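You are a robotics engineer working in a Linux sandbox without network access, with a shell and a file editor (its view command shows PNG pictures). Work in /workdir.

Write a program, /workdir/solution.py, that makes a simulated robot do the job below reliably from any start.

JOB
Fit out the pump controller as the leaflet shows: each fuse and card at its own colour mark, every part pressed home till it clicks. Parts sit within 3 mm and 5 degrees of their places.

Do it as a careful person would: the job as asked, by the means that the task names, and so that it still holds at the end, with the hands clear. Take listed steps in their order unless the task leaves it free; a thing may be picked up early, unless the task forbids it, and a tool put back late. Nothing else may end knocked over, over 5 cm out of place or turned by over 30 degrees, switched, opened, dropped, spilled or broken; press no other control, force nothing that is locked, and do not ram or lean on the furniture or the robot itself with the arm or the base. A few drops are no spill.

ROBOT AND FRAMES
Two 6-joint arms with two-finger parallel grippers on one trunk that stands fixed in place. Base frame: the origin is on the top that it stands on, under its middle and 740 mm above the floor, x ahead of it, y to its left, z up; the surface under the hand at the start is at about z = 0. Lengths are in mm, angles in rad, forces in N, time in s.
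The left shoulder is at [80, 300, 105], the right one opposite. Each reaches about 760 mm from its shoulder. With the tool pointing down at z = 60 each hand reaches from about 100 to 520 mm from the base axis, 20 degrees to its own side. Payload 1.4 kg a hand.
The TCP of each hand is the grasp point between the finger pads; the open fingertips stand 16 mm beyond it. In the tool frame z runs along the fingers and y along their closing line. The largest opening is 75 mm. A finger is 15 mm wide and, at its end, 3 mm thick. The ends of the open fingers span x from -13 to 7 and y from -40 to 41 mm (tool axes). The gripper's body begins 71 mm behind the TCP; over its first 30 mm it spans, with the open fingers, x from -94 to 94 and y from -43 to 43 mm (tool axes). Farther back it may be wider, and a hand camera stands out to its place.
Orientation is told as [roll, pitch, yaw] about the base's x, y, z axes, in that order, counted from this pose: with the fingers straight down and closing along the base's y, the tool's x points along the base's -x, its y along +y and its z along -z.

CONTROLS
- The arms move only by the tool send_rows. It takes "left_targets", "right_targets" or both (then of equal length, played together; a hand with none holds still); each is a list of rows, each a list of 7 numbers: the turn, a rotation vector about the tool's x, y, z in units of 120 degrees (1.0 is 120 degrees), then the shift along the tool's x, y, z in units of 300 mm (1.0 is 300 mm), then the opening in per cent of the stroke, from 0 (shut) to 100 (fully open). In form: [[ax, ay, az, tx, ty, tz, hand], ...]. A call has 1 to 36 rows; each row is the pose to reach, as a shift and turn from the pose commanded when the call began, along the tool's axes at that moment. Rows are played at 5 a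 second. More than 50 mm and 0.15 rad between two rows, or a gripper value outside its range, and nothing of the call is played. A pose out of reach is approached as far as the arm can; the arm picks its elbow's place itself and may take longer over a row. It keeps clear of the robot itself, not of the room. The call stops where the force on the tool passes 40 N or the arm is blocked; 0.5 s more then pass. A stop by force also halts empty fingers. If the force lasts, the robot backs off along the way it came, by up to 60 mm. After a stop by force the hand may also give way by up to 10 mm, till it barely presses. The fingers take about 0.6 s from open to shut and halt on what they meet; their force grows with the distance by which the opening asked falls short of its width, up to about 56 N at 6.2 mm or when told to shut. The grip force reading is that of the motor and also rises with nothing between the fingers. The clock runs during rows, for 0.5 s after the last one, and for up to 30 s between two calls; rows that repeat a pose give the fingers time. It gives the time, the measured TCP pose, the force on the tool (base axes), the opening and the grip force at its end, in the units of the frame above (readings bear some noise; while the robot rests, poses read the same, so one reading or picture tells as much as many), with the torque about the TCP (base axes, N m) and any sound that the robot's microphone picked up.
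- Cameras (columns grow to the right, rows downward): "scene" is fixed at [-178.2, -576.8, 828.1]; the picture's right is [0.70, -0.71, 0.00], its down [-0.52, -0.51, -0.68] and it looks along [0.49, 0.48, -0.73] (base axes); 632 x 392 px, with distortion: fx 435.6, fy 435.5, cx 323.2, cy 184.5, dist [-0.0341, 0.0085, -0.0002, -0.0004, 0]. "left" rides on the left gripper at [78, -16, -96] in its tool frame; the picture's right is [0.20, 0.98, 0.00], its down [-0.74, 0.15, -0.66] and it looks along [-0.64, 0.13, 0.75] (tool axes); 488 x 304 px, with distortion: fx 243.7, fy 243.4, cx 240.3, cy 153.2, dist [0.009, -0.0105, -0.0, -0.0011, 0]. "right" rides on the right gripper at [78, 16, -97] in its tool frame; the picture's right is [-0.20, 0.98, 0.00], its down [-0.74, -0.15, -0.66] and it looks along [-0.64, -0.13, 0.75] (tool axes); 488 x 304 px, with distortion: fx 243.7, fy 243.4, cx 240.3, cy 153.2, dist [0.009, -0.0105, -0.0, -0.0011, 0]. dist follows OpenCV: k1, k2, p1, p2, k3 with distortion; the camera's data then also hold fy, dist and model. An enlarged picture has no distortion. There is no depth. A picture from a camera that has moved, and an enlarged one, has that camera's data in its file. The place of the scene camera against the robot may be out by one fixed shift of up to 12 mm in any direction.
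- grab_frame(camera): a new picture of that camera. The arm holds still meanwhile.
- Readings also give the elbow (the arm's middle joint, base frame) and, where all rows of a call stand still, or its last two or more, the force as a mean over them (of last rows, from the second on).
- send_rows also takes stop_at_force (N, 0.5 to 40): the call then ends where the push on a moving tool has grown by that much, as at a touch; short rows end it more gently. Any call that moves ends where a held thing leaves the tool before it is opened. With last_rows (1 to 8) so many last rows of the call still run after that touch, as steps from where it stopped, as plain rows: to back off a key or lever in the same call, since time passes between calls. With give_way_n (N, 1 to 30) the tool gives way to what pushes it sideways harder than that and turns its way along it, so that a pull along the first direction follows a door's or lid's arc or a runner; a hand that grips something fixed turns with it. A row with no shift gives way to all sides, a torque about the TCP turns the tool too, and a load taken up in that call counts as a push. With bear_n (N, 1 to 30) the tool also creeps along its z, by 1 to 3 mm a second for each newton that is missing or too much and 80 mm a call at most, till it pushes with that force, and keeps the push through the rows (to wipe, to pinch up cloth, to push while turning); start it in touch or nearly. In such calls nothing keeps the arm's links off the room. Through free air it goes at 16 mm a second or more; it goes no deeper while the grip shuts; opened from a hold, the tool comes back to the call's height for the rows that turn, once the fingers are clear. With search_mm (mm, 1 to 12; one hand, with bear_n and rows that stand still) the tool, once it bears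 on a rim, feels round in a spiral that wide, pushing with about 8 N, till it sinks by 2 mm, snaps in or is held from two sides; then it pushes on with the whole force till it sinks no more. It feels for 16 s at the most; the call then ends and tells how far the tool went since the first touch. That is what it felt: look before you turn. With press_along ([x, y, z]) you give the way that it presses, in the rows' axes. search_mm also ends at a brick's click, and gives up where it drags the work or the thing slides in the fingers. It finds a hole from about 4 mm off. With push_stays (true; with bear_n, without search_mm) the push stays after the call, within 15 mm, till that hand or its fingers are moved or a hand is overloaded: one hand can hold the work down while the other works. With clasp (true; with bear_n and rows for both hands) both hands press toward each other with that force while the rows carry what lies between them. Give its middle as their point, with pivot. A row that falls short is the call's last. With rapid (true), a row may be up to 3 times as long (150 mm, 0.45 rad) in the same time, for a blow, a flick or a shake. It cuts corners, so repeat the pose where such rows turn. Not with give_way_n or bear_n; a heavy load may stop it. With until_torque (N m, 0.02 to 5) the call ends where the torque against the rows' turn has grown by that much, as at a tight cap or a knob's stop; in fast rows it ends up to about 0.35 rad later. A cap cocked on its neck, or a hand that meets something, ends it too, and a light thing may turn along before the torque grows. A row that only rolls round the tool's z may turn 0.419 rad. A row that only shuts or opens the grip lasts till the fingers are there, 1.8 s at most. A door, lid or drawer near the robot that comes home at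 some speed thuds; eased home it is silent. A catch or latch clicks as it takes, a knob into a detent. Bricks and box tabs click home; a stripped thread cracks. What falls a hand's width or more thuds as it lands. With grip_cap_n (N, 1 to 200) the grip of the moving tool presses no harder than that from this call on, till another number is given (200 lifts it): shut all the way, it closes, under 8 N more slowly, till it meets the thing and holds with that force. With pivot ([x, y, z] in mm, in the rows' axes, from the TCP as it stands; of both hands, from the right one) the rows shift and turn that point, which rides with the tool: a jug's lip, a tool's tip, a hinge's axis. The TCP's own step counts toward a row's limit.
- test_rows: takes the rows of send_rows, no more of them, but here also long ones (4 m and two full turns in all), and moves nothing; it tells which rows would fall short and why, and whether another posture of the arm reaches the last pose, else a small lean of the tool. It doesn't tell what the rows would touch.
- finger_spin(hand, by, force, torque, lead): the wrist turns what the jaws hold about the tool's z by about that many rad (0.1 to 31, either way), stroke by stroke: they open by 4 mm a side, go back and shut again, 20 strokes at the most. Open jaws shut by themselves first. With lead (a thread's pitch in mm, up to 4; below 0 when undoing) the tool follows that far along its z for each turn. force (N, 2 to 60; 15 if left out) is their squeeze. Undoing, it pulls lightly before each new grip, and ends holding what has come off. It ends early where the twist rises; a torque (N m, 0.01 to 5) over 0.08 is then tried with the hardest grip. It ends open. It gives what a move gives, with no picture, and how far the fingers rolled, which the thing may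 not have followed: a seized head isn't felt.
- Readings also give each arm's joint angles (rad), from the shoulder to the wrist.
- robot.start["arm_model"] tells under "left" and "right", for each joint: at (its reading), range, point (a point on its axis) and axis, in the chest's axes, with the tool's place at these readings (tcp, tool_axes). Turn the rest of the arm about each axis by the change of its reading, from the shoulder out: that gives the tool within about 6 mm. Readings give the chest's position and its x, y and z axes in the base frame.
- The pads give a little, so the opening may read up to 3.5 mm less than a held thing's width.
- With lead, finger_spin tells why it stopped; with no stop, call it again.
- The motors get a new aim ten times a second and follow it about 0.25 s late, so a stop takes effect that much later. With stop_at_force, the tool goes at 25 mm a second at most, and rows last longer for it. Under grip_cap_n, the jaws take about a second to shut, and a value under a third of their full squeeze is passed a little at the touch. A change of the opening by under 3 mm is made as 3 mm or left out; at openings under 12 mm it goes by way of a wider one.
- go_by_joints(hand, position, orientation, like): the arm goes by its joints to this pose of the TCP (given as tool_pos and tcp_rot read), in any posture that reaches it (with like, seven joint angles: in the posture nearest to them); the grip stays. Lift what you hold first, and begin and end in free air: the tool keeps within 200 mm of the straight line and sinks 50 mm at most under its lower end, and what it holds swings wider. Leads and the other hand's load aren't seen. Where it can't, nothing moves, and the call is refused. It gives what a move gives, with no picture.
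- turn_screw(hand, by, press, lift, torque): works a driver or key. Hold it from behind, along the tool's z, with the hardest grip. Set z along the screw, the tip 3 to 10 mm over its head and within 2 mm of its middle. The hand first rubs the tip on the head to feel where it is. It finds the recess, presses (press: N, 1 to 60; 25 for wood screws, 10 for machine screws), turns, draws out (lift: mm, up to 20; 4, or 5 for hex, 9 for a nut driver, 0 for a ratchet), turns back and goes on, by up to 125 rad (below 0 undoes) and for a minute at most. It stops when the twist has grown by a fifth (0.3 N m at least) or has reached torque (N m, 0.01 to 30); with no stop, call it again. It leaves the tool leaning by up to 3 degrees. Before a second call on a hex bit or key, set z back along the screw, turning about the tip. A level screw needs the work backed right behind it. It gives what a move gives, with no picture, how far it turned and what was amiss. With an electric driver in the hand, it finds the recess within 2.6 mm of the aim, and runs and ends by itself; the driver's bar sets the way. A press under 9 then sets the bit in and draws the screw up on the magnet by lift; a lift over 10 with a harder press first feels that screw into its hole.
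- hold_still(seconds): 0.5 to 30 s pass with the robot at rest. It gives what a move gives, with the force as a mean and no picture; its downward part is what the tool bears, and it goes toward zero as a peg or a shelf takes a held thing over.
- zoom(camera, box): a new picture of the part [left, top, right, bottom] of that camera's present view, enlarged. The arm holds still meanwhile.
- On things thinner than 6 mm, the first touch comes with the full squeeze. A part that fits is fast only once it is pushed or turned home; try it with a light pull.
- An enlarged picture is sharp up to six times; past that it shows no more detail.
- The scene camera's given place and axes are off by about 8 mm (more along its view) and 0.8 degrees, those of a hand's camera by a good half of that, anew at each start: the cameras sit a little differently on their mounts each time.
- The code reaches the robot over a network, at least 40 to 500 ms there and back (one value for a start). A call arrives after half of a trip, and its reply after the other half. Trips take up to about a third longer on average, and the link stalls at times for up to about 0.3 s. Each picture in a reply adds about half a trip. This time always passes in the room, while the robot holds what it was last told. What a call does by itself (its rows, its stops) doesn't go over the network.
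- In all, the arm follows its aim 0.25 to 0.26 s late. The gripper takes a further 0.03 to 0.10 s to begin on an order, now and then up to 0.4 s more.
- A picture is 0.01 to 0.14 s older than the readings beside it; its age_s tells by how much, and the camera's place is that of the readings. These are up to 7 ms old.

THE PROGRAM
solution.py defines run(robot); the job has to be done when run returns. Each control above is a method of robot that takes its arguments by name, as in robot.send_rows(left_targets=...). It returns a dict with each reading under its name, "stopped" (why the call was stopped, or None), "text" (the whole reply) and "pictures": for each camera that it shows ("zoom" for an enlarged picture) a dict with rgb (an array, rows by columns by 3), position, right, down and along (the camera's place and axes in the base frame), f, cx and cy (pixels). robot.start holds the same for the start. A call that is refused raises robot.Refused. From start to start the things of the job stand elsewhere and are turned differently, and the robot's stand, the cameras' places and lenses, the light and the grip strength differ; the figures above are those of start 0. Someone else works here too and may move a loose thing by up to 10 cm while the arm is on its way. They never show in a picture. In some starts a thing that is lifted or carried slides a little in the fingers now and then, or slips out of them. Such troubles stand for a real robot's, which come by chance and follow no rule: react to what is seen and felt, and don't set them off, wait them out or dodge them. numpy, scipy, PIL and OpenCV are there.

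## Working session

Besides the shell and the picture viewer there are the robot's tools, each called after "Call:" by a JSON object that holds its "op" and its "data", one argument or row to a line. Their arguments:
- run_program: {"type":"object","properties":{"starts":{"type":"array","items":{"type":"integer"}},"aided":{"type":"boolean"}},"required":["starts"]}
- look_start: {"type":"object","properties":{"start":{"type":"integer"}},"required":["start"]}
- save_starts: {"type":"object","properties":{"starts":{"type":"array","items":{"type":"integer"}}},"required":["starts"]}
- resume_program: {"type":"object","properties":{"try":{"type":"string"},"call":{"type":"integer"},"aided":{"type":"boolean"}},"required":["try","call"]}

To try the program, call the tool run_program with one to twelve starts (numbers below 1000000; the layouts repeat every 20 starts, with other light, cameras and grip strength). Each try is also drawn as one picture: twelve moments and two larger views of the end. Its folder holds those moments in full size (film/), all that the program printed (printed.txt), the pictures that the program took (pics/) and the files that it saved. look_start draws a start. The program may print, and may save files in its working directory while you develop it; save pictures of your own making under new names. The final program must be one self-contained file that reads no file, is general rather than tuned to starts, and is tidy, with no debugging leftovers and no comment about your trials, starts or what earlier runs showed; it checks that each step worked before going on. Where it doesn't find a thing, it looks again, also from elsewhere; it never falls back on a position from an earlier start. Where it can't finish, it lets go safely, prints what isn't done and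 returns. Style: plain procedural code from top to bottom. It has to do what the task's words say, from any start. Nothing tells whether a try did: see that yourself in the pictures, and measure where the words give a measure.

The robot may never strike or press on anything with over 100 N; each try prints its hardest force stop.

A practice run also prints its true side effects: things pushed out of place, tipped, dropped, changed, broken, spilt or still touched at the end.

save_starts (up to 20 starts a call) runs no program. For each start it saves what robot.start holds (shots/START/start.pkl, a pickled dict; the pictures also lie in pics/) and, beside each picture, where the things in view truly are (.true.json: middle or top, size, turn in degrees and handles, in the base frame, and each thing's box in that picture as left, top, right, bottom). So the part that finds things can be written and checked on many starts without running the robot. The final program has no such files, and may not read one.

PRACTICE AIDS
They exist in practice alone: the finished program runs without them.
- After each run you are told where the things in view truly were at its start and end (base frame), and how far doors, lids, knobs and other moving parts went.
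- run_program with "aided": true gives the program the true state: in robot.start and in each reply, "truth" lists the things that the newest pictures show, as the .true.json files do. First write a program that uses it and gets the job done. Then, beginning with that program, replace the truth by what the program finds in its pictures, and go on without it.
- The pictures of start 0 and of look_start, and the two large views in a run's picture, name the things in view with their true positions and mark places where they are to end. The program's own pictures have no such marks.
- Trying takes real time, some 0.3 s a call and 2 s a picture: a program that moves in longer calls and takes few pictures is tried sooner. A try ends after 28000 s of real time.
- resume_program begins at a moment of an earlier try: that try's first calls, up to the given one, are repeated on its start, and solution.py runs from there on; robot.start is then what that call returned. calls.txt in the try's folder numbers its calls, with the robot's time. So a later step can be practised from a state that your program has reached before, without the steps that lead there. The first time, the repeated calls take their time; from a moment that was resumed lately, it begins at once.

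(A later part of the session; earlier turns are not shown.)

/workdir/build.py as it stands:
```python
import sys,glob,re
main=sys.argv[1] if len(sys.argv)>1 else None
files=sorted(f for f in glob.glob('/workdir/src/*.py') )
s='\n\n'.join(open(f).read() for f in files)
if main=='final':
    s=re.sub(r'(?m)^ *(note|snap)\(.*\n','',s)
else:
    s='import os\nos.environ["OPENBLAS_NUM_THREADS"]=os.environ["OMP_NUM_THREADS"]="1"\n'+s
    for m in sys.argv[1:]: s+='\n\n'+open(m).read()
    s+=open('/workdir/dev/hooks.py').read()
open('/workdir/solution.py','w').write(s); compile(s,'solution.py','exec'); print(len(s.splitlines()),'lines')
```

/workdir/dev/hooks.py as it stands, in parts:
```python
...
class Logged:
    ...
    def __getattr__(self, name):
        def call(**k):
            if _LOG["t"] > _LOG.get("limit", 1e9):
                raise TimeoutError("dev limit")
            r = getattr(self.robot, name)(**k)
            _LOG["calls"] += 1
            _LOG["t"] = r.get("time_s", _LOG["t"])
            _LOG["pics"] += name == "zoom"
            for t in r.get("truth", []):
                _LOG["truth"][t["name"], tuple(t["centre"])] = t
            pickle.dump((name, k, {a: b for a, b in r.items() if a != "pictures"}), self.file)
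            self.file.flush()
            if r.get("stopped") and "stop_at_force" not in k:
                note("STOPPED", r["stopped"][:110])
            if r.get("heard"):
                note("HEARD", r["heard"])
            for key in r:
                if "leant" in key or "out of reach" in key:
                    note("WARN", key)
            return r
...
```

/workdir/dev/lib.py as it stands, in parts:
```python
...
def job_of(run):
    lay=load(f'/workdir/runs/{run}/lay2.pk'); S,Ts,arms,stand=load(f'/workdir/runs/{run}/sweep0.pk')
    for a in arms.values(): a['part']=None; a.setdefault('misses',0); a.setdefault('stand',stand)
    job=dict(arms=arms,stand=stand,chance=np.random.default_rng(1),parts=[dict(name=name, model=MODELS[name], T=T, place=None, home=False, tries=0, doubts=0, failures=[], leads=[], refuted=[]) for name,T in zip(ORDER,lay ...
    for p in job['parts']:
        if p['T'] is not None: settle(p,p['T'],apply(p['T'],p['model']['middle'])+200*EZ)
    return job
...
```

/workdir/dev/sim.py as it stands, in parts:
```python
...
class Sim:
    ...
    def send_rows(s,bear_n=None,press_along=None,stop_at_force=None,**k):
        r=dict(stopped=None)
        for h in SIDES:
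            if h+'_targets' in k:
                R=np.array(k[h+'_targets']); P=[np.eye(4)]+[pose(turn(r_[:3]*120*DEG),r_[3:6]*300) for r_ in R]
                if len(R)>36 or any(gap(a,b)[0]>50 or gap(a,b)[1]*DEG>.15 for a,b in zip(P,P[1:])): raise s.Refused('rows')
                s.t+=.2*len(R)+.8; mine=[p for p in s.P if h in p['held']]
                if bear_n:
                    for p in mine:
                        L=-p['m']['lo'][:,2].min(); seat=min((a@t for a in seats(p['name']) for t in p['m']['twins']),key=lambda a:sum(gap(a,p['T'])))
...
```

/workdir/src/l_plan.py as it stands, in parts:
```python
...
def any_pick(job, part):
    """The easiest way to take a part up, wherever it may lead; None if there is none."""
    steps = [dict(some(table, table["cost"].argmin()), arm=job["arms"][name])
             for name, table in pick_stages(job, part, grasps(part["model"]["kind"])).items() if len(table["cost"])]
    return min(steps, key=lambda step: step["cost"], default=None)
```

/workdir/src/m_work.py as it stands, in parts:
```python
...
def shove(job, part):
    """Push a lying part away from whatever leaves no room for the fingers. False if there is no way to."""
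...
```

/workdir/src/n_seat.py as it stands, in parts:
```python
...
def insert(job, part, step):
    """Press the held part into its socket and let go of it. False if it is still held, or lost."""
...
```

```bash
cd /workdir/dev; sed -i 's/r=dict(stopped=None)/r=dict(stopped=None,text="")/' sim.py; (NOTEFILE=1 timeout 560 python sim.py 2 0.01 40 > a.txt 2>&1 &) ; cat > tsh.py <<'E'
from lib import *
import re
src=open('sim.py').read().split('n=int(sys.argv')[0]; exec(src)
for run_,name in (('015_start22','blue fuse'),('015_start24','green fuse'),('015_start26','green fuse')):
    job=job_of(run_); p=next(p for p in job['parts'] if p['name']==name)
    G=globals(); G['park']=lambda *a:True; G['travel']=lambda *a:False
    t=time.time(); print(run_,p['place'],any_pick(job,p) is None, shove(job,p), time.time()-t)
print(resource.getrusage(resource.RUSAGE_SELF).ru_maxrss/1024)
E
python - <<'E'
import sys; sys.path.insert(0,'/workdir/dev')
exec(open('/workdir/dev/lib.py').read())
G=globals(); G['park']=lambda *a:True; G['travel']=lambda *a:False
print(resource.getrusage(resource.RUSAGE_SELF).ru_maxrss/1024)
for run_,name in (('015_start22','blue fuse'),('015_start24','green fuse'),('015_start26','green fuse')):
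    job=job_of(run_); p=next(p for p in job['parts'] if p['name']==name)
    t=time.time(); print(run_,p['place'],any_pick(job,p) is None, shove(job,p), time.time()-t)
print(resource.getrusage(resource.RUSAGE_SELF).ru_maxrss/1024)
E
```

```text
85.984375
   0    0.0 p0 shove blue fuse right 1.22 [12.73 12.73  0.  ] [ 0.  0. -1.]
015_start22 [  13.47 -349.74   10.77] True False 0.5713968276977539
   0    0.0 p0 shove green fuse right 1.19 [11.59 -3.11  0.  ] [ 0.  0. -1.]
015_start24 [ -46.62 -252.93   12.5 ] True False 0.3065304756164551
   0    0.0 p0 shove green fuse right 1.14 [-24.15  -6.47   0.  ] [ 0.  0. -1.]
015_start26 [ -17.84 -225.91   11.53] True False 0.2997739315032959
107.1171875
```

```bash
cd /workdir/dev; sleep 200; tail -5 a.txt; grep -c . sim2/notes.txt; grep "RESULT\|Trace\|sim slip\|sim moved" sim2/notes.txt | tail -30; ps aux | grep sim.py | head -2
```

```text
    if s.mover and _LOG['pics']==s.mover: s.P[0]['T']=shift(30,-40,0)@s.P[0]['T']; s.drop(s.P[0]); note('sim moved')
                   ^^^^
NameError: name '_LOG' is not defined

[('wireless', False), ('processor', False), ('cooler', False), ('red fuse', False), ('yellow fuse', False), ('blue fuse', False), ('green fuse', False), ('plug', False), ('plug', False), ('plug', False), ('plug', False), ('relay', False), ('relay', False), ('relay', False), ('relay', False), ('red card', False), ('white card', False), ('yellow card', False)]
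20
   3    5.4 p0 Traceback (most recent call last):
    if s.mover and _LOG['pics']==s.mover: s.P[0]['T']=shift(30,-40,0)@s.P[0]['T']; s.drop(s.P[0]); note('sim moved')
agent     6861  0.0  0.0   4320  2652 ?        S    09:44   0:00 grep sim.py
```

```bash
cd /workdir; pkill -f sim.py; sed -i 's/_LOG.get("limit", 1e9)/_LOG.get("limit", 3000)/' dev/hooks.py; python build.py; cp -r src dev/src_bak3; free -m
```

```text
2584 lines
               total        used        free      shared  buff/cache   available
Mem:            3984         363        3466          13         385        3621
Swap:              0           0           0
```

Call:
{"op": "run_program", "data": {
  "starts": [40,41,42,43,44,45,46,47,48,49],
  "aided": true
}}

```text
start 40: the program ran to its end; ended at 3001 s after 1793 calls; force stops 0; side effects: ctl card red is still touched; picture: runs/018_start40/film.png
truly, at the start (base frame, mm): converter module middle [414.0, 306.0, 18.0], turned -90.0 degrees; wireless module middle [191.0, 338.0, 8.0], turned -109.0 degrees; processor module middle [478.0, 197.0, 17.0], turned 114.0 degrees; finned cooler middle [264.0, 321.0, 19.0], turned -26.0 degrees; red blade fuse middle [302.0, -351.0, 11.0], turned 149.0 degrees; yellow blade fuse middle [328.0, -273.0, 11.0], turned -149.0 degrees; blue blade fuse middle [340.0, -499.0, 3.0], turned 14.0 degrees; green blade fuse middle [231.0, -302.0, 11.0], turned -62.0 degrees; terminal plug middle [173.0, -206.0, 7.0], turned -61.0 degrees; terminal plug middle [192.0, -439.0, 7.0], turned -166.0 degrees; terminal plug middle [232.0, -476.0, 7.0], turned 9.0 degrees; terminal plug middle [239.0, -390.0, 15.0], turned 2.0 degrees; cube relay middle [462.0, -44.0, 21.0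], turned -114.0 degrees; cube relay middle [467.0, -291.0, 21.0], turned 122.0 degrees; cube relay middle [369.0, -270.0, 21.0], turned -110.0 degrees; cube relay middle [395.0, -408.0, 29.0], turned -90.0 degrees
truly, at the end (base frame, mm): converter module middle [385.0, -21.0, 34.0], turned -90.0 degrees; processor module middle [281.0, 47.0, 33.0], turned -90.0 degrees; red blade fuse middle [333.0, -65.0, 34.0], turned -90.0 degrees; yellow blade fuse middle [333.0, -101.0, 33.0], turned 90.0 degrees; blue blade fuse middle [333.0, -137.0, 34.0], turned -90.0 degrees; green blade fuse middle [333.0, -173.0, 33.0], turned 90.0 degrees; terminal plug middle [279.0, -173.0, 35.0], turned -90.0 degrees; terminal plug middle [279.0, -137.0, 36.0], turned -90.0 degrees; terminal plug middle [279.0, -101.0, 35.0], turned -90.0 degrees; terminal plug middle [279.0, -65.0, 36.0], turned -90.0 degrees; cube relay middle [385.0, -173.0, 42.0], turned -90.0 degrees; cube relay middle [385.0, -137.0, 43.0], turned -90.0 degrees; cube relay middle [385.0, -65.0, 43.0], turned -91.0 degrees; cube relay middle [385.0, -101.0, 43.0], turned -90.0 degrees; red output card middle [181.0, 16.0, 100.0], turned -22.0 degrees; white sensor card middle [119.0, 53.0, 4.0], turned -154.0 degrees

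start 41: the program ran to its end; ended at 3002 s after 1465 calls; force stops 0; side effects: ctl card yellow is still touched; picture: runs/018_start41/film.png
truly, at the start (base frame, mm): converter module middle [406.0, 418.0, 18.0], turned 123.0 degrees; wireless module middle [279.0, 395.0, 17.0], turned 140.0 degrees; processor module middle [522.0, 337.0, 17.0], turned -175.0 degrees; finned cooler middle [136.0, 421.0, 11.0], turned 1.0 degrees; red blade fuse middle [325.0, -254.0, 20.0], turned -90.0 degrees; yellow blade fuse middle [361.0, -134.0, 11.0], turned -35.0 degrees; blue blade fuse middle [280.0, -273.0, 11.0], turned 47.0 degrees; green blade fuse middle [347.0, -189.0, 11.0], turned -78.0 degrees; terminal plug middle [189.0, -169.0, 7.0], turned 139.0 degrees; terminal plug middle [277.0, -373.0, 7.0], turned -103.0 degrees; terminal plug middle [178.0, -357.0, 7.0], turned 28.0 degrees; terminal plug middle [332.0, -368.0, 7.0], turned -61.0 degrees; cube relay middle [475.0, -162.0, 21.0], turned 111.0 degrees; cube relay middle [395.0, -198.0, 29.0], turned -90.0 degrees; cube relay middle [480.0, -216.0, 21.0], turned 149.0 degrees; cube relay middle [395.0, -308.0, 29.0], turned -90.0 degrees
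truly, at the end (base frame, mm): converter module middle [384.0, 80.0, 34.0], turned -90.0 degrees; wireless module middle [281.0, 82.0, 33.0], turned -90.0 degrees; processor module middle [281.0, 148.0, 33.0], turned -90.0 degrees; finned cooler middle [280.0, 146.0, 46.0], turned -90.0 degrees; red blade fuse middle [333.0, 36.0, 33.0], turned -90.0 degrees; yellow blade fuse middle [333.0, 0.0, 34.0], turned -90.0 degrees; blue blade fuse middle [333.0, -36.0, 33.0], turned -90.0 degrees; green blade fuse middle [333.0, -72.0, 33.0], turned -90.0 degrees; terminal plug middle [279.0, -73.0, 35.0], turned -90.0 degrees; terminal plug middle [279.0, 36.0, 36.0], turned -90.0 degrees; terminal plug middle [279.0, -36.0, 35.0], turned -90.0 degrees; terminal plug middle [278.0, 0.0, 37.0], turned -90.0 degrees; cube relay middle [384.0, -73.0, 43.0], turned -90.0 degrees; cube relay middle [385.0, 0.0, 42.0], turned -90.0 degrees; cube relay middle [384.0, -36.0, 43.0], turned -90.0 degrees; cube relay middle [384.0, 36.0, 43.0], turned -90.0 degrees

start 42: the program ran to its end; ended at 2792 s after 1562 calls; force stops 0; side effects: none; picture: runs/018_start42/film.png
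truly, at the start (base frame, mm): converter module middle [515.0, 401.0, 18.0], turned -30.0 degrees; wireless module middle [220.0, 515.0, 16.0], turned 75.0 degrees; processor module middle [442.0, 448.0, 20.0], turned 180.0 degrees; finned cooler middle [113.0, 458.0, 11.0], turned 87.0 degrees; red blade fuse middle [303.0, -150.0, 11.0], turned 180.0 degrees; yellow blade fuse middle [355.0, -64.0, 11.0], turned 29.0 degrees; blue blade fuse middle [344.0, -200.0, 11.0], turned 30.0 degrees; green blade fuse middle [352.0, -106.0, 11.0], turned -45.0 degrees; terminal plug middle [172.0, -60.0, 7.0], turned 73.0 degrees; terminal plug middle [377.0, -262.0, 7.0], turned -45.0 degrees; terminal plug middle [182.0, -194.0, 7.0], turned -40.0 degrees; terminal plug middle [239.0, -83.0, 15.0], turned -89.0 degrees; cube relay middle [491.0, 137.0, 21.0], turned -153.0 degrees; cube relay middle [444.0, -75.0, 21.0], turned 145.0 degrees; cube relay middle [442.0, -145.0, 21.0], turned 136.0 degrees; cube relay middle [489.0, -131.0, 21.0], turned 103.0 degrees
truly, at the end (base frame, mm): converter module middle [384.0, 180.0, 35.0], turned -90.0 degrees; wireless module middle [281.0, 182.0, 32.0], turned -90.0 degrees; processor module middle [281.0, 248.0, 33.0], turned -90.0 degrees; finned cooler middle [281.0, 246.0, 46.0], turned 90.0 degrees; yellow blade fuse middle [333.0, 101.0, 34.0], turned 90.0 degrees; blue blade fuse middle [345.0, -200.0, 11.0], turned 30.0 degrees; terminal plug middle [279.0, 101.0, 35.0], turned -90.0 degrees; terminal plug middle [279.0, 65.0, 36.0], turned -90.0 degrees; terminal plug middle [279.0, 29.0, 36.0], turned -90.0 degrees; terminal plug middle [279.0, 137.0, 35.0], turned -90.0 degrees; cube relay middle [385.0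, 28.0, 43.0], turned -90.0 degrees; cube relay middle [385.0, 100.0, 42.0], turned -90.0 degrees; cube relay middle [385.0, 136.0, 42.0], turned -90.0 degrees; cube relay middle [385.0, 65.0, 43.0], turned -90.0 degrees; red output card middle [397.0, 248.0, 46.0], turned -90.0 degrees; white sensor card middle [366.0, 248.0, 46.0], turned -90.0 degrees
Not fitted: red fuse, blue fuse

start 43: the program ran to its end; ended at 2303 s after 1207 calls; force stops 0; side effects: none; picture: runs/018_start43/film.png
truly, at the start (base frame, mm): converter module middle [372.0, 334.0, 18.0], turned 162.0 degrees; wireless module middle [257.0, 326.0, 16.0], turned 109.0 degrees; finned cooler middle [295.0, 265.0, 19.0], turned 101.0 degrees; red blade fuse middle [242.0, -344.0, 11.0], turned -128.0 degrees; yellow blade fuse middle [356.0, -241.0, 11.0], turned 119.0 degrees; blue blade fuse middle [339.0, -445.0, 6.0], turned 43.0 degrees; green blade fuse middle [296.0, -273.0, 11.0], turned -72.0 degrees; terminal plug middle [219.0, -236.0, 15.0], turned -171.0 degrees; terminal plug middle [197.0, -371.0, 12.0], turned -89.0 degrees; terminal plug middle [298.0, -382.0, 15.0], turned 86.0 degrees; terminal plug middle [187.0, -418.0, 7.0], turned 50.0 degrees; cube relay middle [456.0, -154.0, 21.0], turned 145.0 degrees; cube relay middle [420.0, -278.0, 23.0], turned 0.0 degrees; cube relay middle [516.0, -276.0, 21.0], turned 114.0 degrees; cube relay middle [395.0, -408.0, 29.0], turned -90.0 degrees; red output card middle [336.0, 227.0, 16.0], turned -16.0 degrees
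truly, at the end (base frame, mm): converter module middle [384.0, -20.0, 34.0], turned -90.0 degrees; wireless module middle [281.0, -19.0, 32.0], turned -90.0 degrees; processor module middle [280.0, 47.0, 33.0], turned -90.0 degrees; finned cooler middle [280.0, 45.0, 47.0], turned 90.0 degrees; red blade fuse middle [332.0, -65.0, 33.0], turned -90.0 degrees; yellow blade fuse middle [332.0, -100.0, 33.0], turned -90.0 degrees; green blade fuse middle [332.0, -172.0, 34.0], turned -90.0 degrees; terminal plug middle [278.0, -64.0, 35.0], turned -90.0 degrees; terminal plug middle [278.0, -101.0, 35.0], turned -90.0 degrees; terminal plug middle [278.0, -172.0, 35.0], turned -90.0 degrees; terminal plug middle [278.0, -137.0, 35.0], turned -90.0 degrees; cube relay middle [384.0, -137.0, 42.0], turned -89.0 degrees; cube relay middle [384.0, -101.0, 43.0], turned -91.0 degrees; cube relay middle [384.0, -173.0, 43.0], turned -90.0 degrees; cube relay middle [384.0, -65.0, 43.0], turned -90.0 degrees; red output card middle [396.0, 47.0, 46.0], turned -90.0 degrees
All parts are fitted.

start 44: the program ran to its end; ended at 3001 s after 1475 calls; force stops 0; side effects: ctl relay is still touched; picture: runs/018_start44/film.png
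truly, at the start (base frame, mm): converter module middle [369.0, 115.0, 18.0], turned 177.0 degrees; wireless module middle [294.0, 54.0, 16.0], turned -157.0 degrees; processor module middle [467.0, -1.0, 17.0], turned 170.0 degrees; finned cooler middle [134.0, 84.0, 11.0], turned -76.0 degrees; red blade fuse middle [308.0, -585.0, 11.0], turned -80.0 degrees; yellow blade fuse middle [341.0, -468.0, 11.0], turned 52.0 degrees; blue blade fuse middle [352.0, -612.0, 11.0], turned -45.0 degrees; green blade fuse middle [284.0, -503.0, 11.0], turned 178.0 degrees; terminal plug middle [209.0, -397.0, 15.0], turned 30.0 degrees; terminal plug middle [391.0, -656.0, 7.0], turned 102.0 degrees; terminal plug middle [253.0, -691.0, 7.0], turned 64.0 degrees; terminal plug middle [349.0, -544.0, 15.0], turned -90.0 degrees; cube relay middle [504.0, -412.0, 21.0], turned 111.0 degrees; cube relay middle [487.0, -513.0, 21.0], turned 156.0 degrees; cube relay middle [395.0, -554.0, 29.0], turned -90.0 degrees; cube relay middle [425.0, -509.0, 21.0], turned 138.0 degrees
truly, at the end (base frame, mm): converter module middle [384.0, -220.0, 34.0], turned -91.0 degrees; wireless module middle [280.0, -218.0, 32.0], turned -90.0 degrees; processor module middle [357.0, -457.0, 20.0], turned -80.0 degrees; finned cooler middle [134.0, 84.0, 11.0], turned -76.0 degrees; red blade fuse middle [332.0, -264.0, 34.0], turned 90.0 degrees; yellow blade fuse middle [342.0, -472.0, 11.0], turned 100.0 degrees; blue blade fuse middle [332.0, -336.0, 34.0], turned 90.0 degrees; green blade fuse middle [332.0, -372.0, 34.0], turned -90.0 degrees; terminal plug middle [278.0, -300.0, 35.0], turned -90.0 degrees; terminal plug middle [278.0, -336.0, 35.0], turned -90.0 degrees; terminal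 plug middle [278.0, -372.0, 35.0], turned -90.0 degrees; terminal plug middle [278.0, -264.0, 35.0], turned -90.0 degrees; cube relay middle [170.0, 85.0, 139.0], turned -95.0 degrees; cube relay middle [487.0, -513.0, 21.0], turned 157.0 degrees; cube relay middle [384.0, -264.0, 43.0], turned -90.0 degrees; cube relay middle [425.0, -509.0, 21.0], turned 140.0 degrees

start 45: the program ran to its end; ended at 2193 s after 1364 calls; force stops 0; side effects: none; picture: runs/018_start45/film.png
truly, at the start (base frame, mm): converter module middle [468.0, 350.0, 19.0], turned -139.0 degrees; wireless module middle [176.0, 302.0, 8.0], turned -122.0 degrees; processor module middle [437.0, 230.0, 17.0], turned -91.0 degrees; red blade fuse middle [319.0, -277.0, 11.0], turned 81.0 degrees; yellow blade fuse middle [365.0, -209.0, 11.0], turned -120.0 degrees; blue blade fuse middle [298.0, -476.0, 3.0], turned -134.0 degrees; green blade fuse middle [280.0, -240.0, 11.0], turned 170.0 degrees; terminal plug middle [165.0, -215.0, 7.0], turned 129.0 degrees; terminal plug middle [213.0, -436.0, 7.0], turned -35.0 degrees; terminal plug middle [198.0, -231.0, 11.0], turned -176.0 degrees; terminal plug middle [219.0, -297.0, 15.0], turned 169.0 degrees; cube relay middle [502.0, -77.0, 21.0], turned 154.0 degrees; cube relay middle [449.0, -297.0, 21.0], turned 126.0 degrees; cube relay middle [459.0, -230.0, 21.0], turned -164.0 degrees; cube relay middle [395.0, -358.0, 29.0], turned -90.0 degrees; red output card middle [331.0, 222.0, 32.0], turned -90.0 degrees
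truly, at the end (base frame, mm): converter module middle [383.0, 28.0, 35.0], turned -91.0 degrees; wireless module middle [280.0, 31.0, 33.0], turned -91.0 degrees; processor module middle [280.0, 97.0, 34.0], turned -91.0 degrees; finned cooler middle [280.0, 95.0, 47.0], turned -91.0 degrees; red blade fuse middle [331.0, -16.0, 35.0], turned 89.0 degrees; yellow blade fuse middle [330.0, -52.0, 35.0], turned -91.0 degrees; blue blade fuse middle [330.0, -88.0, 36.0], turned 89.0 degrees; green blade fuse middle [329.0, -124.0, 37.0], turned 89.0 degrees; terminal plug middle [275.0, -123.0, 38.0], turned -91.0 degrees; terminal plug middle [276.0, -87.0, 38.0], turned -90.0 degrees; terminal plug middle [276.0, -51.0, 37.0], turned -91.0 degrees; terminal plug middle [277.0, -15.0, 37.0], turned -91.0 degrees; cube relay middle [381.0, -89.0, 45.0], turned -91.0 degrees; cube relay middle [383.0, -16.0, 45.0], turned -91.0 degrees; cube relay middle [381.0, -125.0, 46.0], turned -91.0 degrees; cube relay middle [382.0, -52.0, 45.0], turned -90.0 degrees
All parts are fitted.

start 46: the program ran to its end; ended at 2547 s after 1320 calls; force stops 0; side effects: none; picture: runs/018_start46/film.png
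truly, at the start (base frame, mm): converter module middle [429.0, 334.0, 21.0], turned 166.0 degrees; wireless module middle [212.0, 441.0, 11.0], turned 156.0 degrees; processor module middle [352.0, 410.0, 18.0], turned 136.0 degrees; red blade fuse middle [347.0, -233.0, 11.0], turned -40.0 degrees; yellow blade fuse middle [352.0, -148.0, 11.0], turned 22.0 degrees; green blade fuse middle [313.0, -176.0, 11.0], turned 106.0 degrees; terminal plug middle [168.0, -98.0, 7.0], turned 128.0 degrees; terminal plug middle [182.0, -255.0, 7.0], turned -140.0 degrees; terminal plug middle [170.0, -188.0, 7.0], turned 3.0 degrees; terminal plug middle [376.0, -398.0, 7.0], turned -37.0 degrees; cube relay middle [499.0, 149.0, 21.0], turned 117.0 degrees; cube relay middle [488.0, -216.0, 21.0], turned -137.0 degrees; cube relay middle [441.0, -175.0, 21.0], turned 144.0 degrees; cube relay middle [433.0, -313.0, 21.0], turned 154.0 degrees; red output card middle [331.0, 272.0, 32.0], turned -90.0 degrees; white sensor card middle [233.0, 275.0, 12.0], turned -79.0 degrees
truly, at the end (base frame, mm): converter module middle [386.0, 80.0, 34.0], turned -90.0 degrees; wireless module middle [282.0, 83.0, 32.0], turned -90.0 degrees; processor module middle [283.0, 148.0, 33.0], turned -90.0 degrees; finned cooler middle [283.0, 146.0, 46.0], turned 90.0 degrees; red blade fuse middle [334.0, 36.0, 33.0], turned 90.0 degrees; yellow blade fuse middle [334.0, 1.0, 33.0], turned -90.0 degrees; blue blade fuse middle [334.0, -35.0, 33.0], turned 90.0 degrees; green blade fuse middle [334.0, -72.0, 33.0], turned 90.0 degrees; terminal plug middle [280.0, -72.0, 35.0], turned -90.0 degrees; terminal plug middle [280.0, 37.0, 35.0], turned -90.0 degrees; terminal plug middle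 [280.0, -35.0, 35.0], turned -90.0 degrees; terminal plug middle [280.0, 1.0, 35.0], turned -90.0 degrees; cube relay middle [385.0, -72.0, 43.0], turned -90.0 degrees; cube relay middle [385.0, -36.0, 43.0], turned -90.0 degrees; cube relay middle [386.0, 0.0, 43.0], turned -91.0 degrees; cube relay middle [386.0, 37.0, 43.0], turned -90.0 degrees
All parts are fitted.

start 47: the program ran to its end; ended at 2446 s after 1447 calls; force stops 0; side effects: none; picture: runs/018_start47/film.png
truly, at the start (base frame, mm): converter module middle [419.0, 322.0, 18.0], turned -46.0 degrees; wireless module middle [175.0, 263.0, 8.0], turned -174.0 degrees; processor module middle [512.0, 297.0, 17.0], turned -45.0 degrees; finned cooler middle [156.0, 321.0, 11.0], turned 60.0 degrees; red blade fuse middle [345.0, -322.0, 11.0], turned 100.0 degrees; blue blade fuse middle [356.0, -424.0, 11.0], turned -42.0 degrees; green blade fuse middle [330.0, -267.0, 11.0], turned 53.0 degrees; terminal plug middle [159.0, -178.0, 7.0], turned -29.0 degrees; terminal plug middle [224.0, -317.0, 15.0], turned -89.0 degrees; terminal plug middle [373.0, -482.0, 7.0], turned 21.0 degrees; terminal plug middle [316.0, -500.0, 7.0], turned 160.0 degrees; cube relay middle [511.0, -209.0, 21.0], turned 155.0 degrees; cube relay middle [446.0, -297.0, 21.0], turned -142.0 degrees; cube relay middle [511.0, -290.0, 21.0], turned -122.0 degrees; cube relay middle [464.0, -343.0, 21.0], turned 82.0 degrees; red output card middle [331.0, 172.0, 32.0], turned -90.0 degrees
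truly, at the end (base frame, mm): converter module middle [385.0, -22.0, 34.0], turned -90.0 degrees; wireless module middle [281.0, -20.0, 32.0], turned -90.0 degrees; processor module middle [281.0, 46.0, 33.0], turned -90.0 degrees; finned cooler middle [281.0, 44.0, 46.0], turned -90.0 degrees; red blade fuse middle [333.0, -66.0, 33.0], turned 90.0 degrees; yellow blade fuse middle [333.0, -102.0, 33.0], turned -90.0 degrees; green blade fuse middle [333.0, -174.0, 34.0], turned 90.0 degrees; terminal plug middle [279.0, -174.0, 35.0], turned -90.0 degrees; terminal plug middle [279.0, -66.0, 35.0], turned -90.0 degrees; terminal plug middle [279.0, -138.0, 35.0], turned -90.0 degrees; terminal plug middle [279.0, -102.0, 36.0], turned -90.0 degrees; cube relay middle [385.0, -102.0, 42.0], turned -91.0 degrees; cube relay middle [385.0, -138.0, 43.0], turned -90.0 degrees; cube relay middle [385.0, -174.0, 42.0], turned -91.0 degrees; cube relay middle [386.0, -66.0, 43.0], turned -90.0 degrees; red output card middle [397.0, 46.0, 47.0], turned -90.0 degrees
All parts are fitted.

start 48: the program ran to its end; ended at 2367 s after 1369 calls; force stops 0; side effects: none; picture: runs/018_start48/film.png
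truly, at the start (base frame, mm): converter module middle [479.0, 263.0, 18.0], turned -74.0 degrees; wireless module middle [205.0, 289.0, 11.0], turned 24.0 degrees; processor module middle [483.0, 210.0, 17.0], turned -177.0 degrees; finned cooler middle [321.0, 272.0, 20.0], turned -90.0 degrees; red blade fuse middle [343.0, -411.0, 11.0], turned -89.0 degrees; yellow blade fuse middle [345.0, -244.0, 11.0], turned -36.0 degrees; blue blade fuse middle [379.0, -504.0, 3.0], turned 48.0 degrees; green blade fuse middle [235.0, -363.0, 11.0], turned 119.0 degrees; terminal plug middle [301.0, -238.0, 15.0], turned 28.0 degrees; terminal plug middle [179.0, -402.0, 7.0], turned -103.0 degrees; terminal plug middle [174.0, -357.0, 7.0], turned 103.0 degrees; terminal plug middle [172.0, -306.0, 7.0], turned 124.0 degrees; cube relay middle [456.0, -71.0, 21.0], turned -178.0 degrees; cube relay middle [395.0, -298.0, 29.0], turned -90.0 degrees; cube relay middle [444.0, -328.0, 21.0], turned -132.0 degrees; cube relay middle [452.0, -278.0, 21.0], turned 173.0 degrees
truly, at the end (base frame, mm): converter module middle [384.0, -21.0, 35.0], turned -90.0 degrees; wireless module middle [281.0, -19.0, 32.0], turned -90.0 degrees; processor module middle [281.0, 46.0, 33.0], turned -90.0 degrees; finned cooler middle [281.0, 44.0, 47.0], turned -90.0 degrees; red blade fuse middle [333.0, -66.0, 33.0], turned -90.0 degrees; yellow blade fuse middle [333.0, -102.0, 34.0], turned -90.0 degrees; blue blade fuse middle [333.0, -137.0, 33.0], turned -90.0 degrees; terminal plug middle [279.0, -65.0, 35.0], turned -90.0 degrees; terminal plug middle [279.0, -102.0, 36.0], turned -89.0 degrees; terminal plug middle [279.0, -137.0, 36.0], turned -90.0 degrees; terminal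 plug middle [279.0, -174.0, 35.0], turned -90.0 degrees; cube relay middle [384.0, -174.0, 43.0], turned -90.0 degrees; cube relay middle [384.0, -65.0, 43.0], turned -90.0 degrees; cube relay middle [384.0, -138.0, 43.0], turned -90.0 degrees; cube relay middle [385.0, -102.0, 42.0], turned -91.0 degrees; red output card middle [396.0, 47.0, 46.0], turned -90.0 degrees
All parts are fitted.

start 49: the program ran to its end; ended at 2705 s after 1491 calls; force stops 0; side effects: none; picture: runs/018_start49/film.png
truly, at the start (base frame, mm): converter module middle [500.0, 244.0, 18.0], turned 98.0 degrees; wireless module middle [264.0, 256.0, 16.0], turned 8.0 degrees; processor module middle [362.0, 287.0, 13.0], turned 166.0 degrees; finned cooler middle [188.0, 285.0, 9.0], turned 124.0 degrees; red blade fuse middle [293.0, -367.0, 11.0], turned -37.0 degrees; blue blade fuse middle [285.0, -398.0, 11.0], turned 51.0 degrees; green blade fuse middle [282.0, -334.0, 11.0], turned 136.0 degrees; terminal plug middle [181.0, -229.0, 7.0], turned 149.0 degrees; terminal plug middle [222.0, -425.0, 15.0], turned -41.0 degrees; terminal plug middle [229.0, -329.0, 15.0], turned 25.0 degrees; cube relay middle [473.0, -280.0, 21.0], turned -145.0 degrees; cube relay middle [395.0, -348.0, 29.0], turned -90.0 degrees; cube relay middle [470.0, -356.0, 21.0], turned -173.0 degrees; cube relay middle [460.0, -462.0, 21.0], turned -134.0 degrees; red output card middle [361.0, 154.0, 12.0], turned 86.0 degrees; yellow input card middle [446.0, 154.0, 12.0], turned -22.0 degrees
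truly, at the end (base frame, mm): converter module middle [384.0, -70.0, 34.0], turned -91.0 degrees; wireless module middle [280.0, -68.0, 32.0], turned -90.0 degrees; processor module middle [280.0, -2.0, 33.0], turned -90.0 degrees; finned cooler middle [280.0, -4.0, 47.0], turned -90.0 degrees; red blade fuse middle [332.0, -114.0, 34.0], turned -90.0 degrees; yellow blade fuse middle [332.0, -150.0, 33.0], turned -90.0 degrees; blue blade fuse middle [332.0, -186.0, 34.0], turned -90.0 degrees; green blade fuse middle [332.0, -222.0, 33.0], turned 90.0 degrees; terminal plug middle [278.0, -150.0, 36.0], turned -90.0 degrees; terminal plug middle [278.0, -114.0, 35.0], turned -90.0 degrees; terminal plug middle [278.0, -186.0, 35.0], turned -90.0 degrees; terminal plug middle [278.0, -222.0, 35.0], turned -90.0 degrees; cube relay middle [384.0, -222.0, 42.0], turned -90.0 degrees; cube relay middle [384.0, -114.0, 43.0], turned -90.0 degrees; cube relay middle [384.0, -150.0, 43.0], turned -90.0 degrees; cube relay middle [384.0, -186.0, 42.0], turned -89.0 degrees
All parts are fitted.
```

```bash
cd /workdir; cat > dev/sum.py <<'E'
import sys,re,glob,collections
for pat in sys.argv[1:]:
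  for r in sorted(glob.glob('/workdir/runs/'+pat+'*')):
    L=open(r+'/notes.txt').read().splitlines()
    out=[];t0=0;c=collections.Counter();tags=collections.Counter()
    for l in L:
        w=l.split()
        if len(w)<4 or not re.match(r'p\d+$',w[2]): continue
        t=float(w[1]); k=w[3]
        if k=='TRY': t0=t; tags=collections.Counter(); name=''.join(x[0] if i<len(w[4:-1])-1 else x[:4] for i,x in enumerate(w[4:-1]))
        if k=='PUSH': tags['P']+=1
        if k in('LOST','STOPPED','REFUSED','search','shove','rocked','WARN'): tags[{'LOST':'L','STOPPED':'S','REFUSED':'R','search':'s','shove':'v','rocked':'k','WARN':'W'}[k]]+=1
        if k=='put': tags['d']+=1
        if k=='pressed': tags['t']+=1
        if k=='to': tags['h']+=1
        if k=='no': tags['n']+=1
        if k=='TRY': out.append([name,t0,tags,'?'])
        if k=='RESULT': out[-1][3]='' if w[-1]=='True' else '!'
    end=float(L[-1].split()[1])
    print(r.split('/')[-1],L[-1].split(None,3)[3])
    print('  '+' | '.join('%s%s @%d %s'%(o[0],o[3],o[1],''.join(k+(str(v) if v>1 else '') for k,v in o[2].items())) for o in out))
E
python dev/sum.py 018
```

```text
018_start40 cpu 340.11 wall 5152.44 MB 349.04
  wire? @147  | wire? @204  | wire? @236  | wire? @267 W | wire? @284 v | wire? @315  | wire? @336 n | wire? @347 W | wire? @367  | wire? @388 v | conv @407 Pt | proc! @475 hd | proc! @543 n2h10d | proc! @857 d | proc @916 hP | cool @1022 P | gfuse! @1069 h5P7d | yfuse! @1364 d | rfuse @1404 hP | bfuse @1466 h2P | yfuse @1567 h3P2 | gfuse! @1700 hP7d | gfuse @1932 hP | plug @2003 hP | plug @2072 nh2P | plug @2172 h4P | plug @2320 h2P | rela @2436 hP5 | rela @2639 P | rela @2690 h2P | rela @2793 h2P | ycard @2906 P | rcard? @2956 h
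018_start41 cpu 261.57 wall 5831.64 MB 351.16
  wire @186 P | conv @281 P | proc @353 P | cool @412 P | rfuse @488 s2PS | yfuse? @712 v | bfuse @744 hP | gfuse! @835 Wd | yfuse @883 hP | gfuse @968 hP | plug @1063 hP | plug @1154 hP | plug @1246 h2P | plug @1366 hP | rela @1461 P2 | rela @1546 h2P | rela! @1664 hP3W10t | rela! @1850 d | rela! @1890 t | rela! @1921 h3Wd | rela! @2082 kP7d | rela @2341 P | rela @2404 P | rcard! @2465 h2P7d | wcard @2858 hP | ycard? @2956 
018_start42 cpu 295.44 wall 4874.02 MB 342.05
  wire? @152  | wire @209 P | conv @258 P | proc! @308 k4h10d | proc @632 P | cool @692 P | bfuse? @744 v | yfuse @771 hP | gfuse @859 W3hP | rfuse? @939 v | rfuse? @967 v | bfuse? @989 v | rfuse? @1011 v | bfuse? @1030 v | rfuse? @1060 v | bfuse? @1082 v | rfuse? @1107 v | bfuse? @1127 v | rfuse? @1149 v | bfuse? @1171 v | rfuse? @1192 v | bfuse? @1213 v | rfuse? @1238 v | bfuse? @1259 v | rfuse? @1282 v | bfuse? @1304 v | rfuse? @1336 v | bfuse? @1357 v | plug @1379 hP | plug @1457 hP | plug @1539 hP | plug @1614 hP | rela @1692 hP | rela @1772 hP | rela @1855 hP | rela! @1931 nhP7d | rela! @2213 P7d | rela @2485 P2t | rcard @2588 P | ycard @2631 P | wcard @2678 h2P
018_start43 cpu 219.78 wall 4264.39 MB 350.10
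  wire @170 P | conv @259 P | proc @333 P | cool @390 h2P | rfuse @499 hP | gfuse @579 hP4 | yfuse! @737 d | bfuse @784 h2P | yfuse @898 hP | plug @987 hP | plug? @1075  | plug @1094 hP | plug! @1182 hd | plug @1258 hP | plug @1345 sh2P | rela @1485 P3 | rela @1630 hP | rela @1718 hP | rela @1824 h2P | rcard @1950 hP | ycard @2076 hP | wcard @2170 hP2
018_start44 cpu 327.38 wall 4527.85 MB 344.50
  wire @172 P | conv @269 P | proc? @333 W8k8 | proc? @388 s2 | proc? @609 s2 | proc? @845 s2 | yfuse? @1045  | gfuse? @1071 v | rfuse! @1098 h2d | bfuse! @1194 d | rfuse @1235 h2P | bfuse @1366 hP | gfuse! @1447 h8d | yfuse? @1658 v | gfuse! @1686 d | yfuse? @1717 sv | gfuse! @1762 hd | yfuse? @1838 v | gfuse? @1845 v | yfuse? @1882 v | gfuse @1889 hP | yfuse? @1980 v | yfuse? @1988 v | yfuse? @2003 v | yfuse? @2012 v | yfuse? @2021 v | plug @2028 h2P | plug @2134 h2P | plug! @2254 nhd | plug! @2332 h2d | plug @2437 P | plug! @2484 d | plug! @2534 h2SL | plug! @2617 shd | plug? @2720 v | plug! @2743 hd | plug @2805 hP | rela @2882 P | rela? @2943 h
018_start45 cpu 237.21 wall 4679.87 MB 442.57
  wire? @149 n | wire @191 h2P | conv @289 P | proc @331 P | cool @375 P | yfuse! @423 d | rfuse? @462 v | gfuse? @484 v | bfuse @506 hP | gfuse @572 k4h2P | rfuse @700 h2P | yfuse @795 h3P | plug @910 hP | plug @985 hP | plug @1058 hP | plug @1134 h2P | rela @1237 hP5 | rela @1433 P | rela! @1481 hP7d | rela @1765 hP2 | rela @1876 P | ycard @1928 P2 | rcard @1999 P3S | wcard @2095 hP2
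018_start46 cpu 236.14 wall 5071.44 MB 345.91
  wire? @159  | wire @222 P | conv @276 hP4S | proc? @443 n | proc @459 P5W2 | cool! @635 hP7d | cool @989 h2P | gfuse? @1096 v | rfuse @1130 hP | yfuse @1213 hP | bfuse @1299 hP | gfuse @1387 h2P | plug @1502 hP | plug @1583 hP | plug @1679 W3hP | plug @1786 W3hP | rela @1870 hP | rela @1949 hP | rela @2043 hP | rela @2124 hP3 | ycard @2289 P | rcard @2350 P | wcard @2413 h2P
018_start47 cpu 267.54 wall 4486.57 MB 345.09
  wire @136 P | conv @215 P | proc @272 P | cool? @322 n | cool? @336 n | cool @349 h2P | yfuse @454 P | bfuse @501 h2P | rfuse @603 h2P | gfuse? @716 v | gfuse! @742 hP7d | gfuse! @955 h2P7d | gfuse @1174 hP | plug @1254 hP | plug @1337 hP | plug! @1409 hd | plug! @1469 d | plug @1502 hP | plug @1584 hP | rela @1659 hP5t | rela @1882 hP | rela @1962 h2P | rela @2068 h3P | rcard @2182 P | wcard @2228 hP | ycard! @2304 d | ycard @2350 hP
018_start48 cpu 257.01 wall 4206.50 MB 361.61
  wire? @151 n | wire? @192 n | wire? @203 n | wire @216 h2P | conv @316 P | proc @369 P | cool @416 P | rfuse @462 hP | yfuse? @538 v | gfuse! @565 nhP7d | bfuse @802 h2P | yfuse? @910  | gfuse @933 h2P | yfuse? @1050 v | yfuse @1076 hP | plug @1152 hP | plug @1239 hP | plug! @1318 d | plug! @1359 hd | plug @1416 hP | plug @1485 hP | rela @1559 P | rela @1613 hP2W | rela @1723 h3P | rela @1860 hP2 | ycard @1970 P2 | rcard! @2053 SL | wcard @2082 hP | rcard! @2154 snhd | rcard @2272 hP
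018_start49 cpu 291.09 wall 4500.85 MB 350.39
  wire @156 h6P | conv @404 h6P2 | proc! @657 hSL | proc @723 sP | cool? @806 n | cool? @825 n | cool? @836 n | cool? @846 n | cool? @855 v | cool @881 h2P | yfuse @985 P | rfuse @1039 hP | bfuse @1112 h2P | gfuse @1228 h2P | plug @1332 hP2 | plug! @1427 hd | plug? @1498  | plug @1516 h2P4 | plug @1721 hP | plug @1804 sh2P | rela @1954 P | rela @2002 h2P | rela @2122 h2P | rela @2235 h2P | wcard @2344 hP | rcard! @2441 h2d | ycard @2533 hP | rcard @2614 hP
```

```bash
cd /workdir; cat dev/n.sh; dev/n.sh 018_start40 145 410 170 | cut -c1-170 | head -90
```

```text
#!/bin/bash
# n.sh run [from] [to]: compact notes
awk -v a=${2:-0} -v b=${3:-99999} '$2+0>=a && $2+0<=b && $1 ~ /^[0-9]+$/' /workdir/runs/$1/notes.txt | grep -v " fix .* True\|spotted\| land \|HEARD snap" | cut -c6- | sed 's/  */ /g; s/\[ /[/g; s/ \]/]/g' | cut -c1-${4:-150}
 147.0 p42 TRY wireless 1
 177.1 p43 study wireless [-139.38 387.78 8.92] [-0. 0. 1.] [1325.9 550.98 544.22] 0.73 0.46 0.73
 181.3 p44 study wireless [-139.25 387.88 8.05] [-0.01 0. 1.] [1539.88 795.78 580.94] 0.85 0.51 0.98
 181.3 p44 plan wireless 4.66 ('left', 'x', 0.72, 1.3)
 194.7 p45 before pick 0.47 1.33 [-1.05 -0.5 -0.59 0.22 0.2 0.34]
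 194.7 p45 pick left 5 11.34 [-0. -0.01 -1.] [-142.12 388.22 27.46]
 201.1 p45 crept [0.19 1.78 -0.85]
 202.2 p45 shut 23.00 19.80
 204.9 p45 TRY wireless 2
 206.9 p46 study wireless [-138.04 387.99 7.96] [-0.01 -0.01 1.] [1349.93 709.57 632.03] 0.70 0.48 0.70
 216.7 p47 study wireless [-137.99 388.05 8.31] [-0.01 -0.01 1.] [1667.47 1018.42 293.15] 0.82 0.53 0.94
 216.7 p47 plan wireless 6.13 ('left', 'x', 0.72, 1.3)
 227.3 p48 before pick 0.49 1.50 [0.97 0.04 -0.23 0.15 0.17 0.41]
 227.3 p48 pick left 5 11.30 [-0. 0.01 -1.] [-140.99 387.74 27.42]
 232.4 p48 crept [0.51 0.43 -0.96]
 233.6 p48 shut 23.00 19.80
 236.5 p48 TRY wireless 3
 238.2 p49 study wireless [-137.7 388.59 7.75] [-0.02 0. 1.] [1326. 894.33 701.14] 0.69 0.48 0.69
 248.2 p50 study wireless [-137.66 388.62 8.23] [-0.01 -0. 1.] [1642.95 980.8 793.9] 0.81 0.54 0.92
 248.2 p50 plan wireless 6.53 ('left', 'x', 0.72, 1.2) ('right', 'y', 0.37, 1.6) ('left', 'x', 0.72, 1.3)
 256.9 p51 before pick 0.51 1.36 [0.54 -0.11 0.35 -0.07 -0.06 0.16]
 256.9 p51 pick left 5 11.28 [-0. 0.01 -1.] [-140.22 390.43 27.4]
 263.3 p51 crept [0.04 -0.79 -1.16]
 264.4 p51 shut 23.00 19.80
 267.2 p51 TRY wireless 4
 268.8 p52 study wireless [-137.75 388.49 8.51] [-0.01 0.01 1.] [1767.8 1180.05 975.79] 1.02 0.53 1.02
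 274.1 p53 study wireless [-137.67 388.46 8.37] [0. -0. 1.] [1687.01 1006.49 791.46] 0.90 0.53 0.79
 274.1 p53 plan wireless 7.04 ('left', 'y', 0.43, 2.2)
 277.8 p54 before pick 0.52 1.15 [0.21 -0.2 -0. 0.01 0.08 0.32]
 277.8 p54 pick left 5 12.71 [0.01 -0. -1.] [-136.69 388.28 28.77]
 282.8 p54 WARN left hand out of reach, approached as far as the arm can
 284.5 p54 TRY wireless 5
 286.4 p55 study wireless [-137.63 388.58 8.31] [0.01 -0.01 1.] [1407.01 831.27 727.14] 0.76 0.48 0.76
 295.9 p56 study wireless [-137.66 388.66 8.33] [-0. -0. 1.] [1616.95 960.08 462.] 0.91 0.51 1.07
 295.9 p56 plan wireless 7.69 ('left', 'x', 0.72, 1.3)
 295.9 p56 shove wireless left 0.71 [-11.59 3.11 0.] [0. 0. -1.]
 311.4 p57 crept [0.07 0.15 -0.69]
 313.5 p57 shoved 7.02
 315.3 p57 TRY wireless 6
 317.0 p58 study wireless [-145.67 388.77 8.25] [-0.01 0. 1.] [1511.21 771.5 169.36] 0.76 0.52 0.76
 321.1 p59 study wireless [-145.59 388.79 8.37] [-0.01 0. 1.] [1650.99 1041.02 858.97] 0.91 0.53 1.06
 321.1 p59 plan wireless 7.76 ('left', 'x', 0.51, 2.4) ('right', 'y', 0.34, 1.7) ('left', 'x', 0.72, 1.3)
 326.4 p60 before pick 0.46 0.41 [-0.51 0.6 0.03 -0.04 -0.19 -0.25]
 326.4 p60 pick left 5 11.72 [-0.15 -0.48 -0.86] [-147.82 391.2 27.68]
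 331.9 p60 crept [0.68 -1.27 -0.47]
 333.1 p60 shut 24.00 19.80
 336.0 p60 TRY wireless 7
 337.9 p61 study wireless [-145.98 388. 7.5] [-0.01 0.01 1.] [1635.78 770.85 719.06] 0.90 0.52 0.90
 342.7 p62 study wireless [-145.99 387.73 8.31] [-0. -0.01 1.] [1617.69 897.59 379.1] 0.83 0.54 0.76
 342.7 p62 plan wireless 7.92 ('right', 'x', 0.38, 2.9) ('left', 'y', 0.38, 1.5) ('right', 'x', 0.72, 1.1)
 347.7 p62 no way to pick
 347.7 p62 TRY wireless 8
 350.0 p63 study wireless [-146.02 387.82 8.09] [0.01 0.01 1.] [1464.67 662.06 453.78] 0.75 0.50 0.75
 354.1 p64 study wireless [-146.1 387.74 8.11] [-0.01 0. 1.] [1628.61 881.64 410.57] 0.87 0.54 0.99
 354.1 p64 plan wireless 7.97 ('left', 'x', 0.72, 1.3)
 363.2 p65 before pick 0.51 1.46 [0.22 -0.21 -0.32 0.2 0.16 0.26]
 363.2 p65 pick left 5 11.32 [-0. 0.01 -1.] [-149.05 387.46 27.36]
 365.6 p65 WARN left hand out of reach, approached as far as the arm can
 367.4 p65 TRY wireless 9
 369.1 p66 study wireless [-145.98 387.91 7.89] [-0.01 -0. 1.] [1387.44 688.42 665.89] 0.77 0.48 0.77
 374.7 p67 study wireless [-145.91 388.01 7.92] [0. 0.01 1.] [1563.24 840.15 617.63] 0.83 0.52 0.90
 374.7 p67 plan wireless 8.11 ('left', 'x', 0.72, 2.7) ('right', 'y', 0.36, 1.6) ('left', 'x', 0.72, 1.3)
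 379.1 p68 before pick 0.54 1.44 [0.17 0.03 0.16 -0.07 -0.19 0.05]
 379.1 p68 pick left 5 11.34 [0. 0.01 -1.] [-148.78 389.41 27.44]
 384.3 p68 crept [0.55 -1.02 -0.96]
 385.4 p68 shut 23.00 19.80
 388.1 p68 TRY wireless 10
 389.9 p69 study wireless [-144.1 387.73 8.56] [0. 0.01 1.] [1674.85 1152.69 950.33] 0.91 0.55 0.91
 395.3 p70 study wireless [-144.01 387.78 8.2] [0. 0. 1.] [1638.88 981.33 755.14] 0.84 0.55 0.76
 395.3 p70 plan wireless 8.64 ('left', 'x', 0.51, 3.2) ('right', 'y', 0.36, 1.6) ('left', 'x', 0.72, 1.3)
 395.3 p70 shove wireless left 1.03 [-8.49 -8.49 0.] [0. 0. -1.]
 403.6 p71 crept [-0.48 -0.01 -0.25]
 405.7 p71 shoved 7.07
 407.5 p71 TRY converter 1
```

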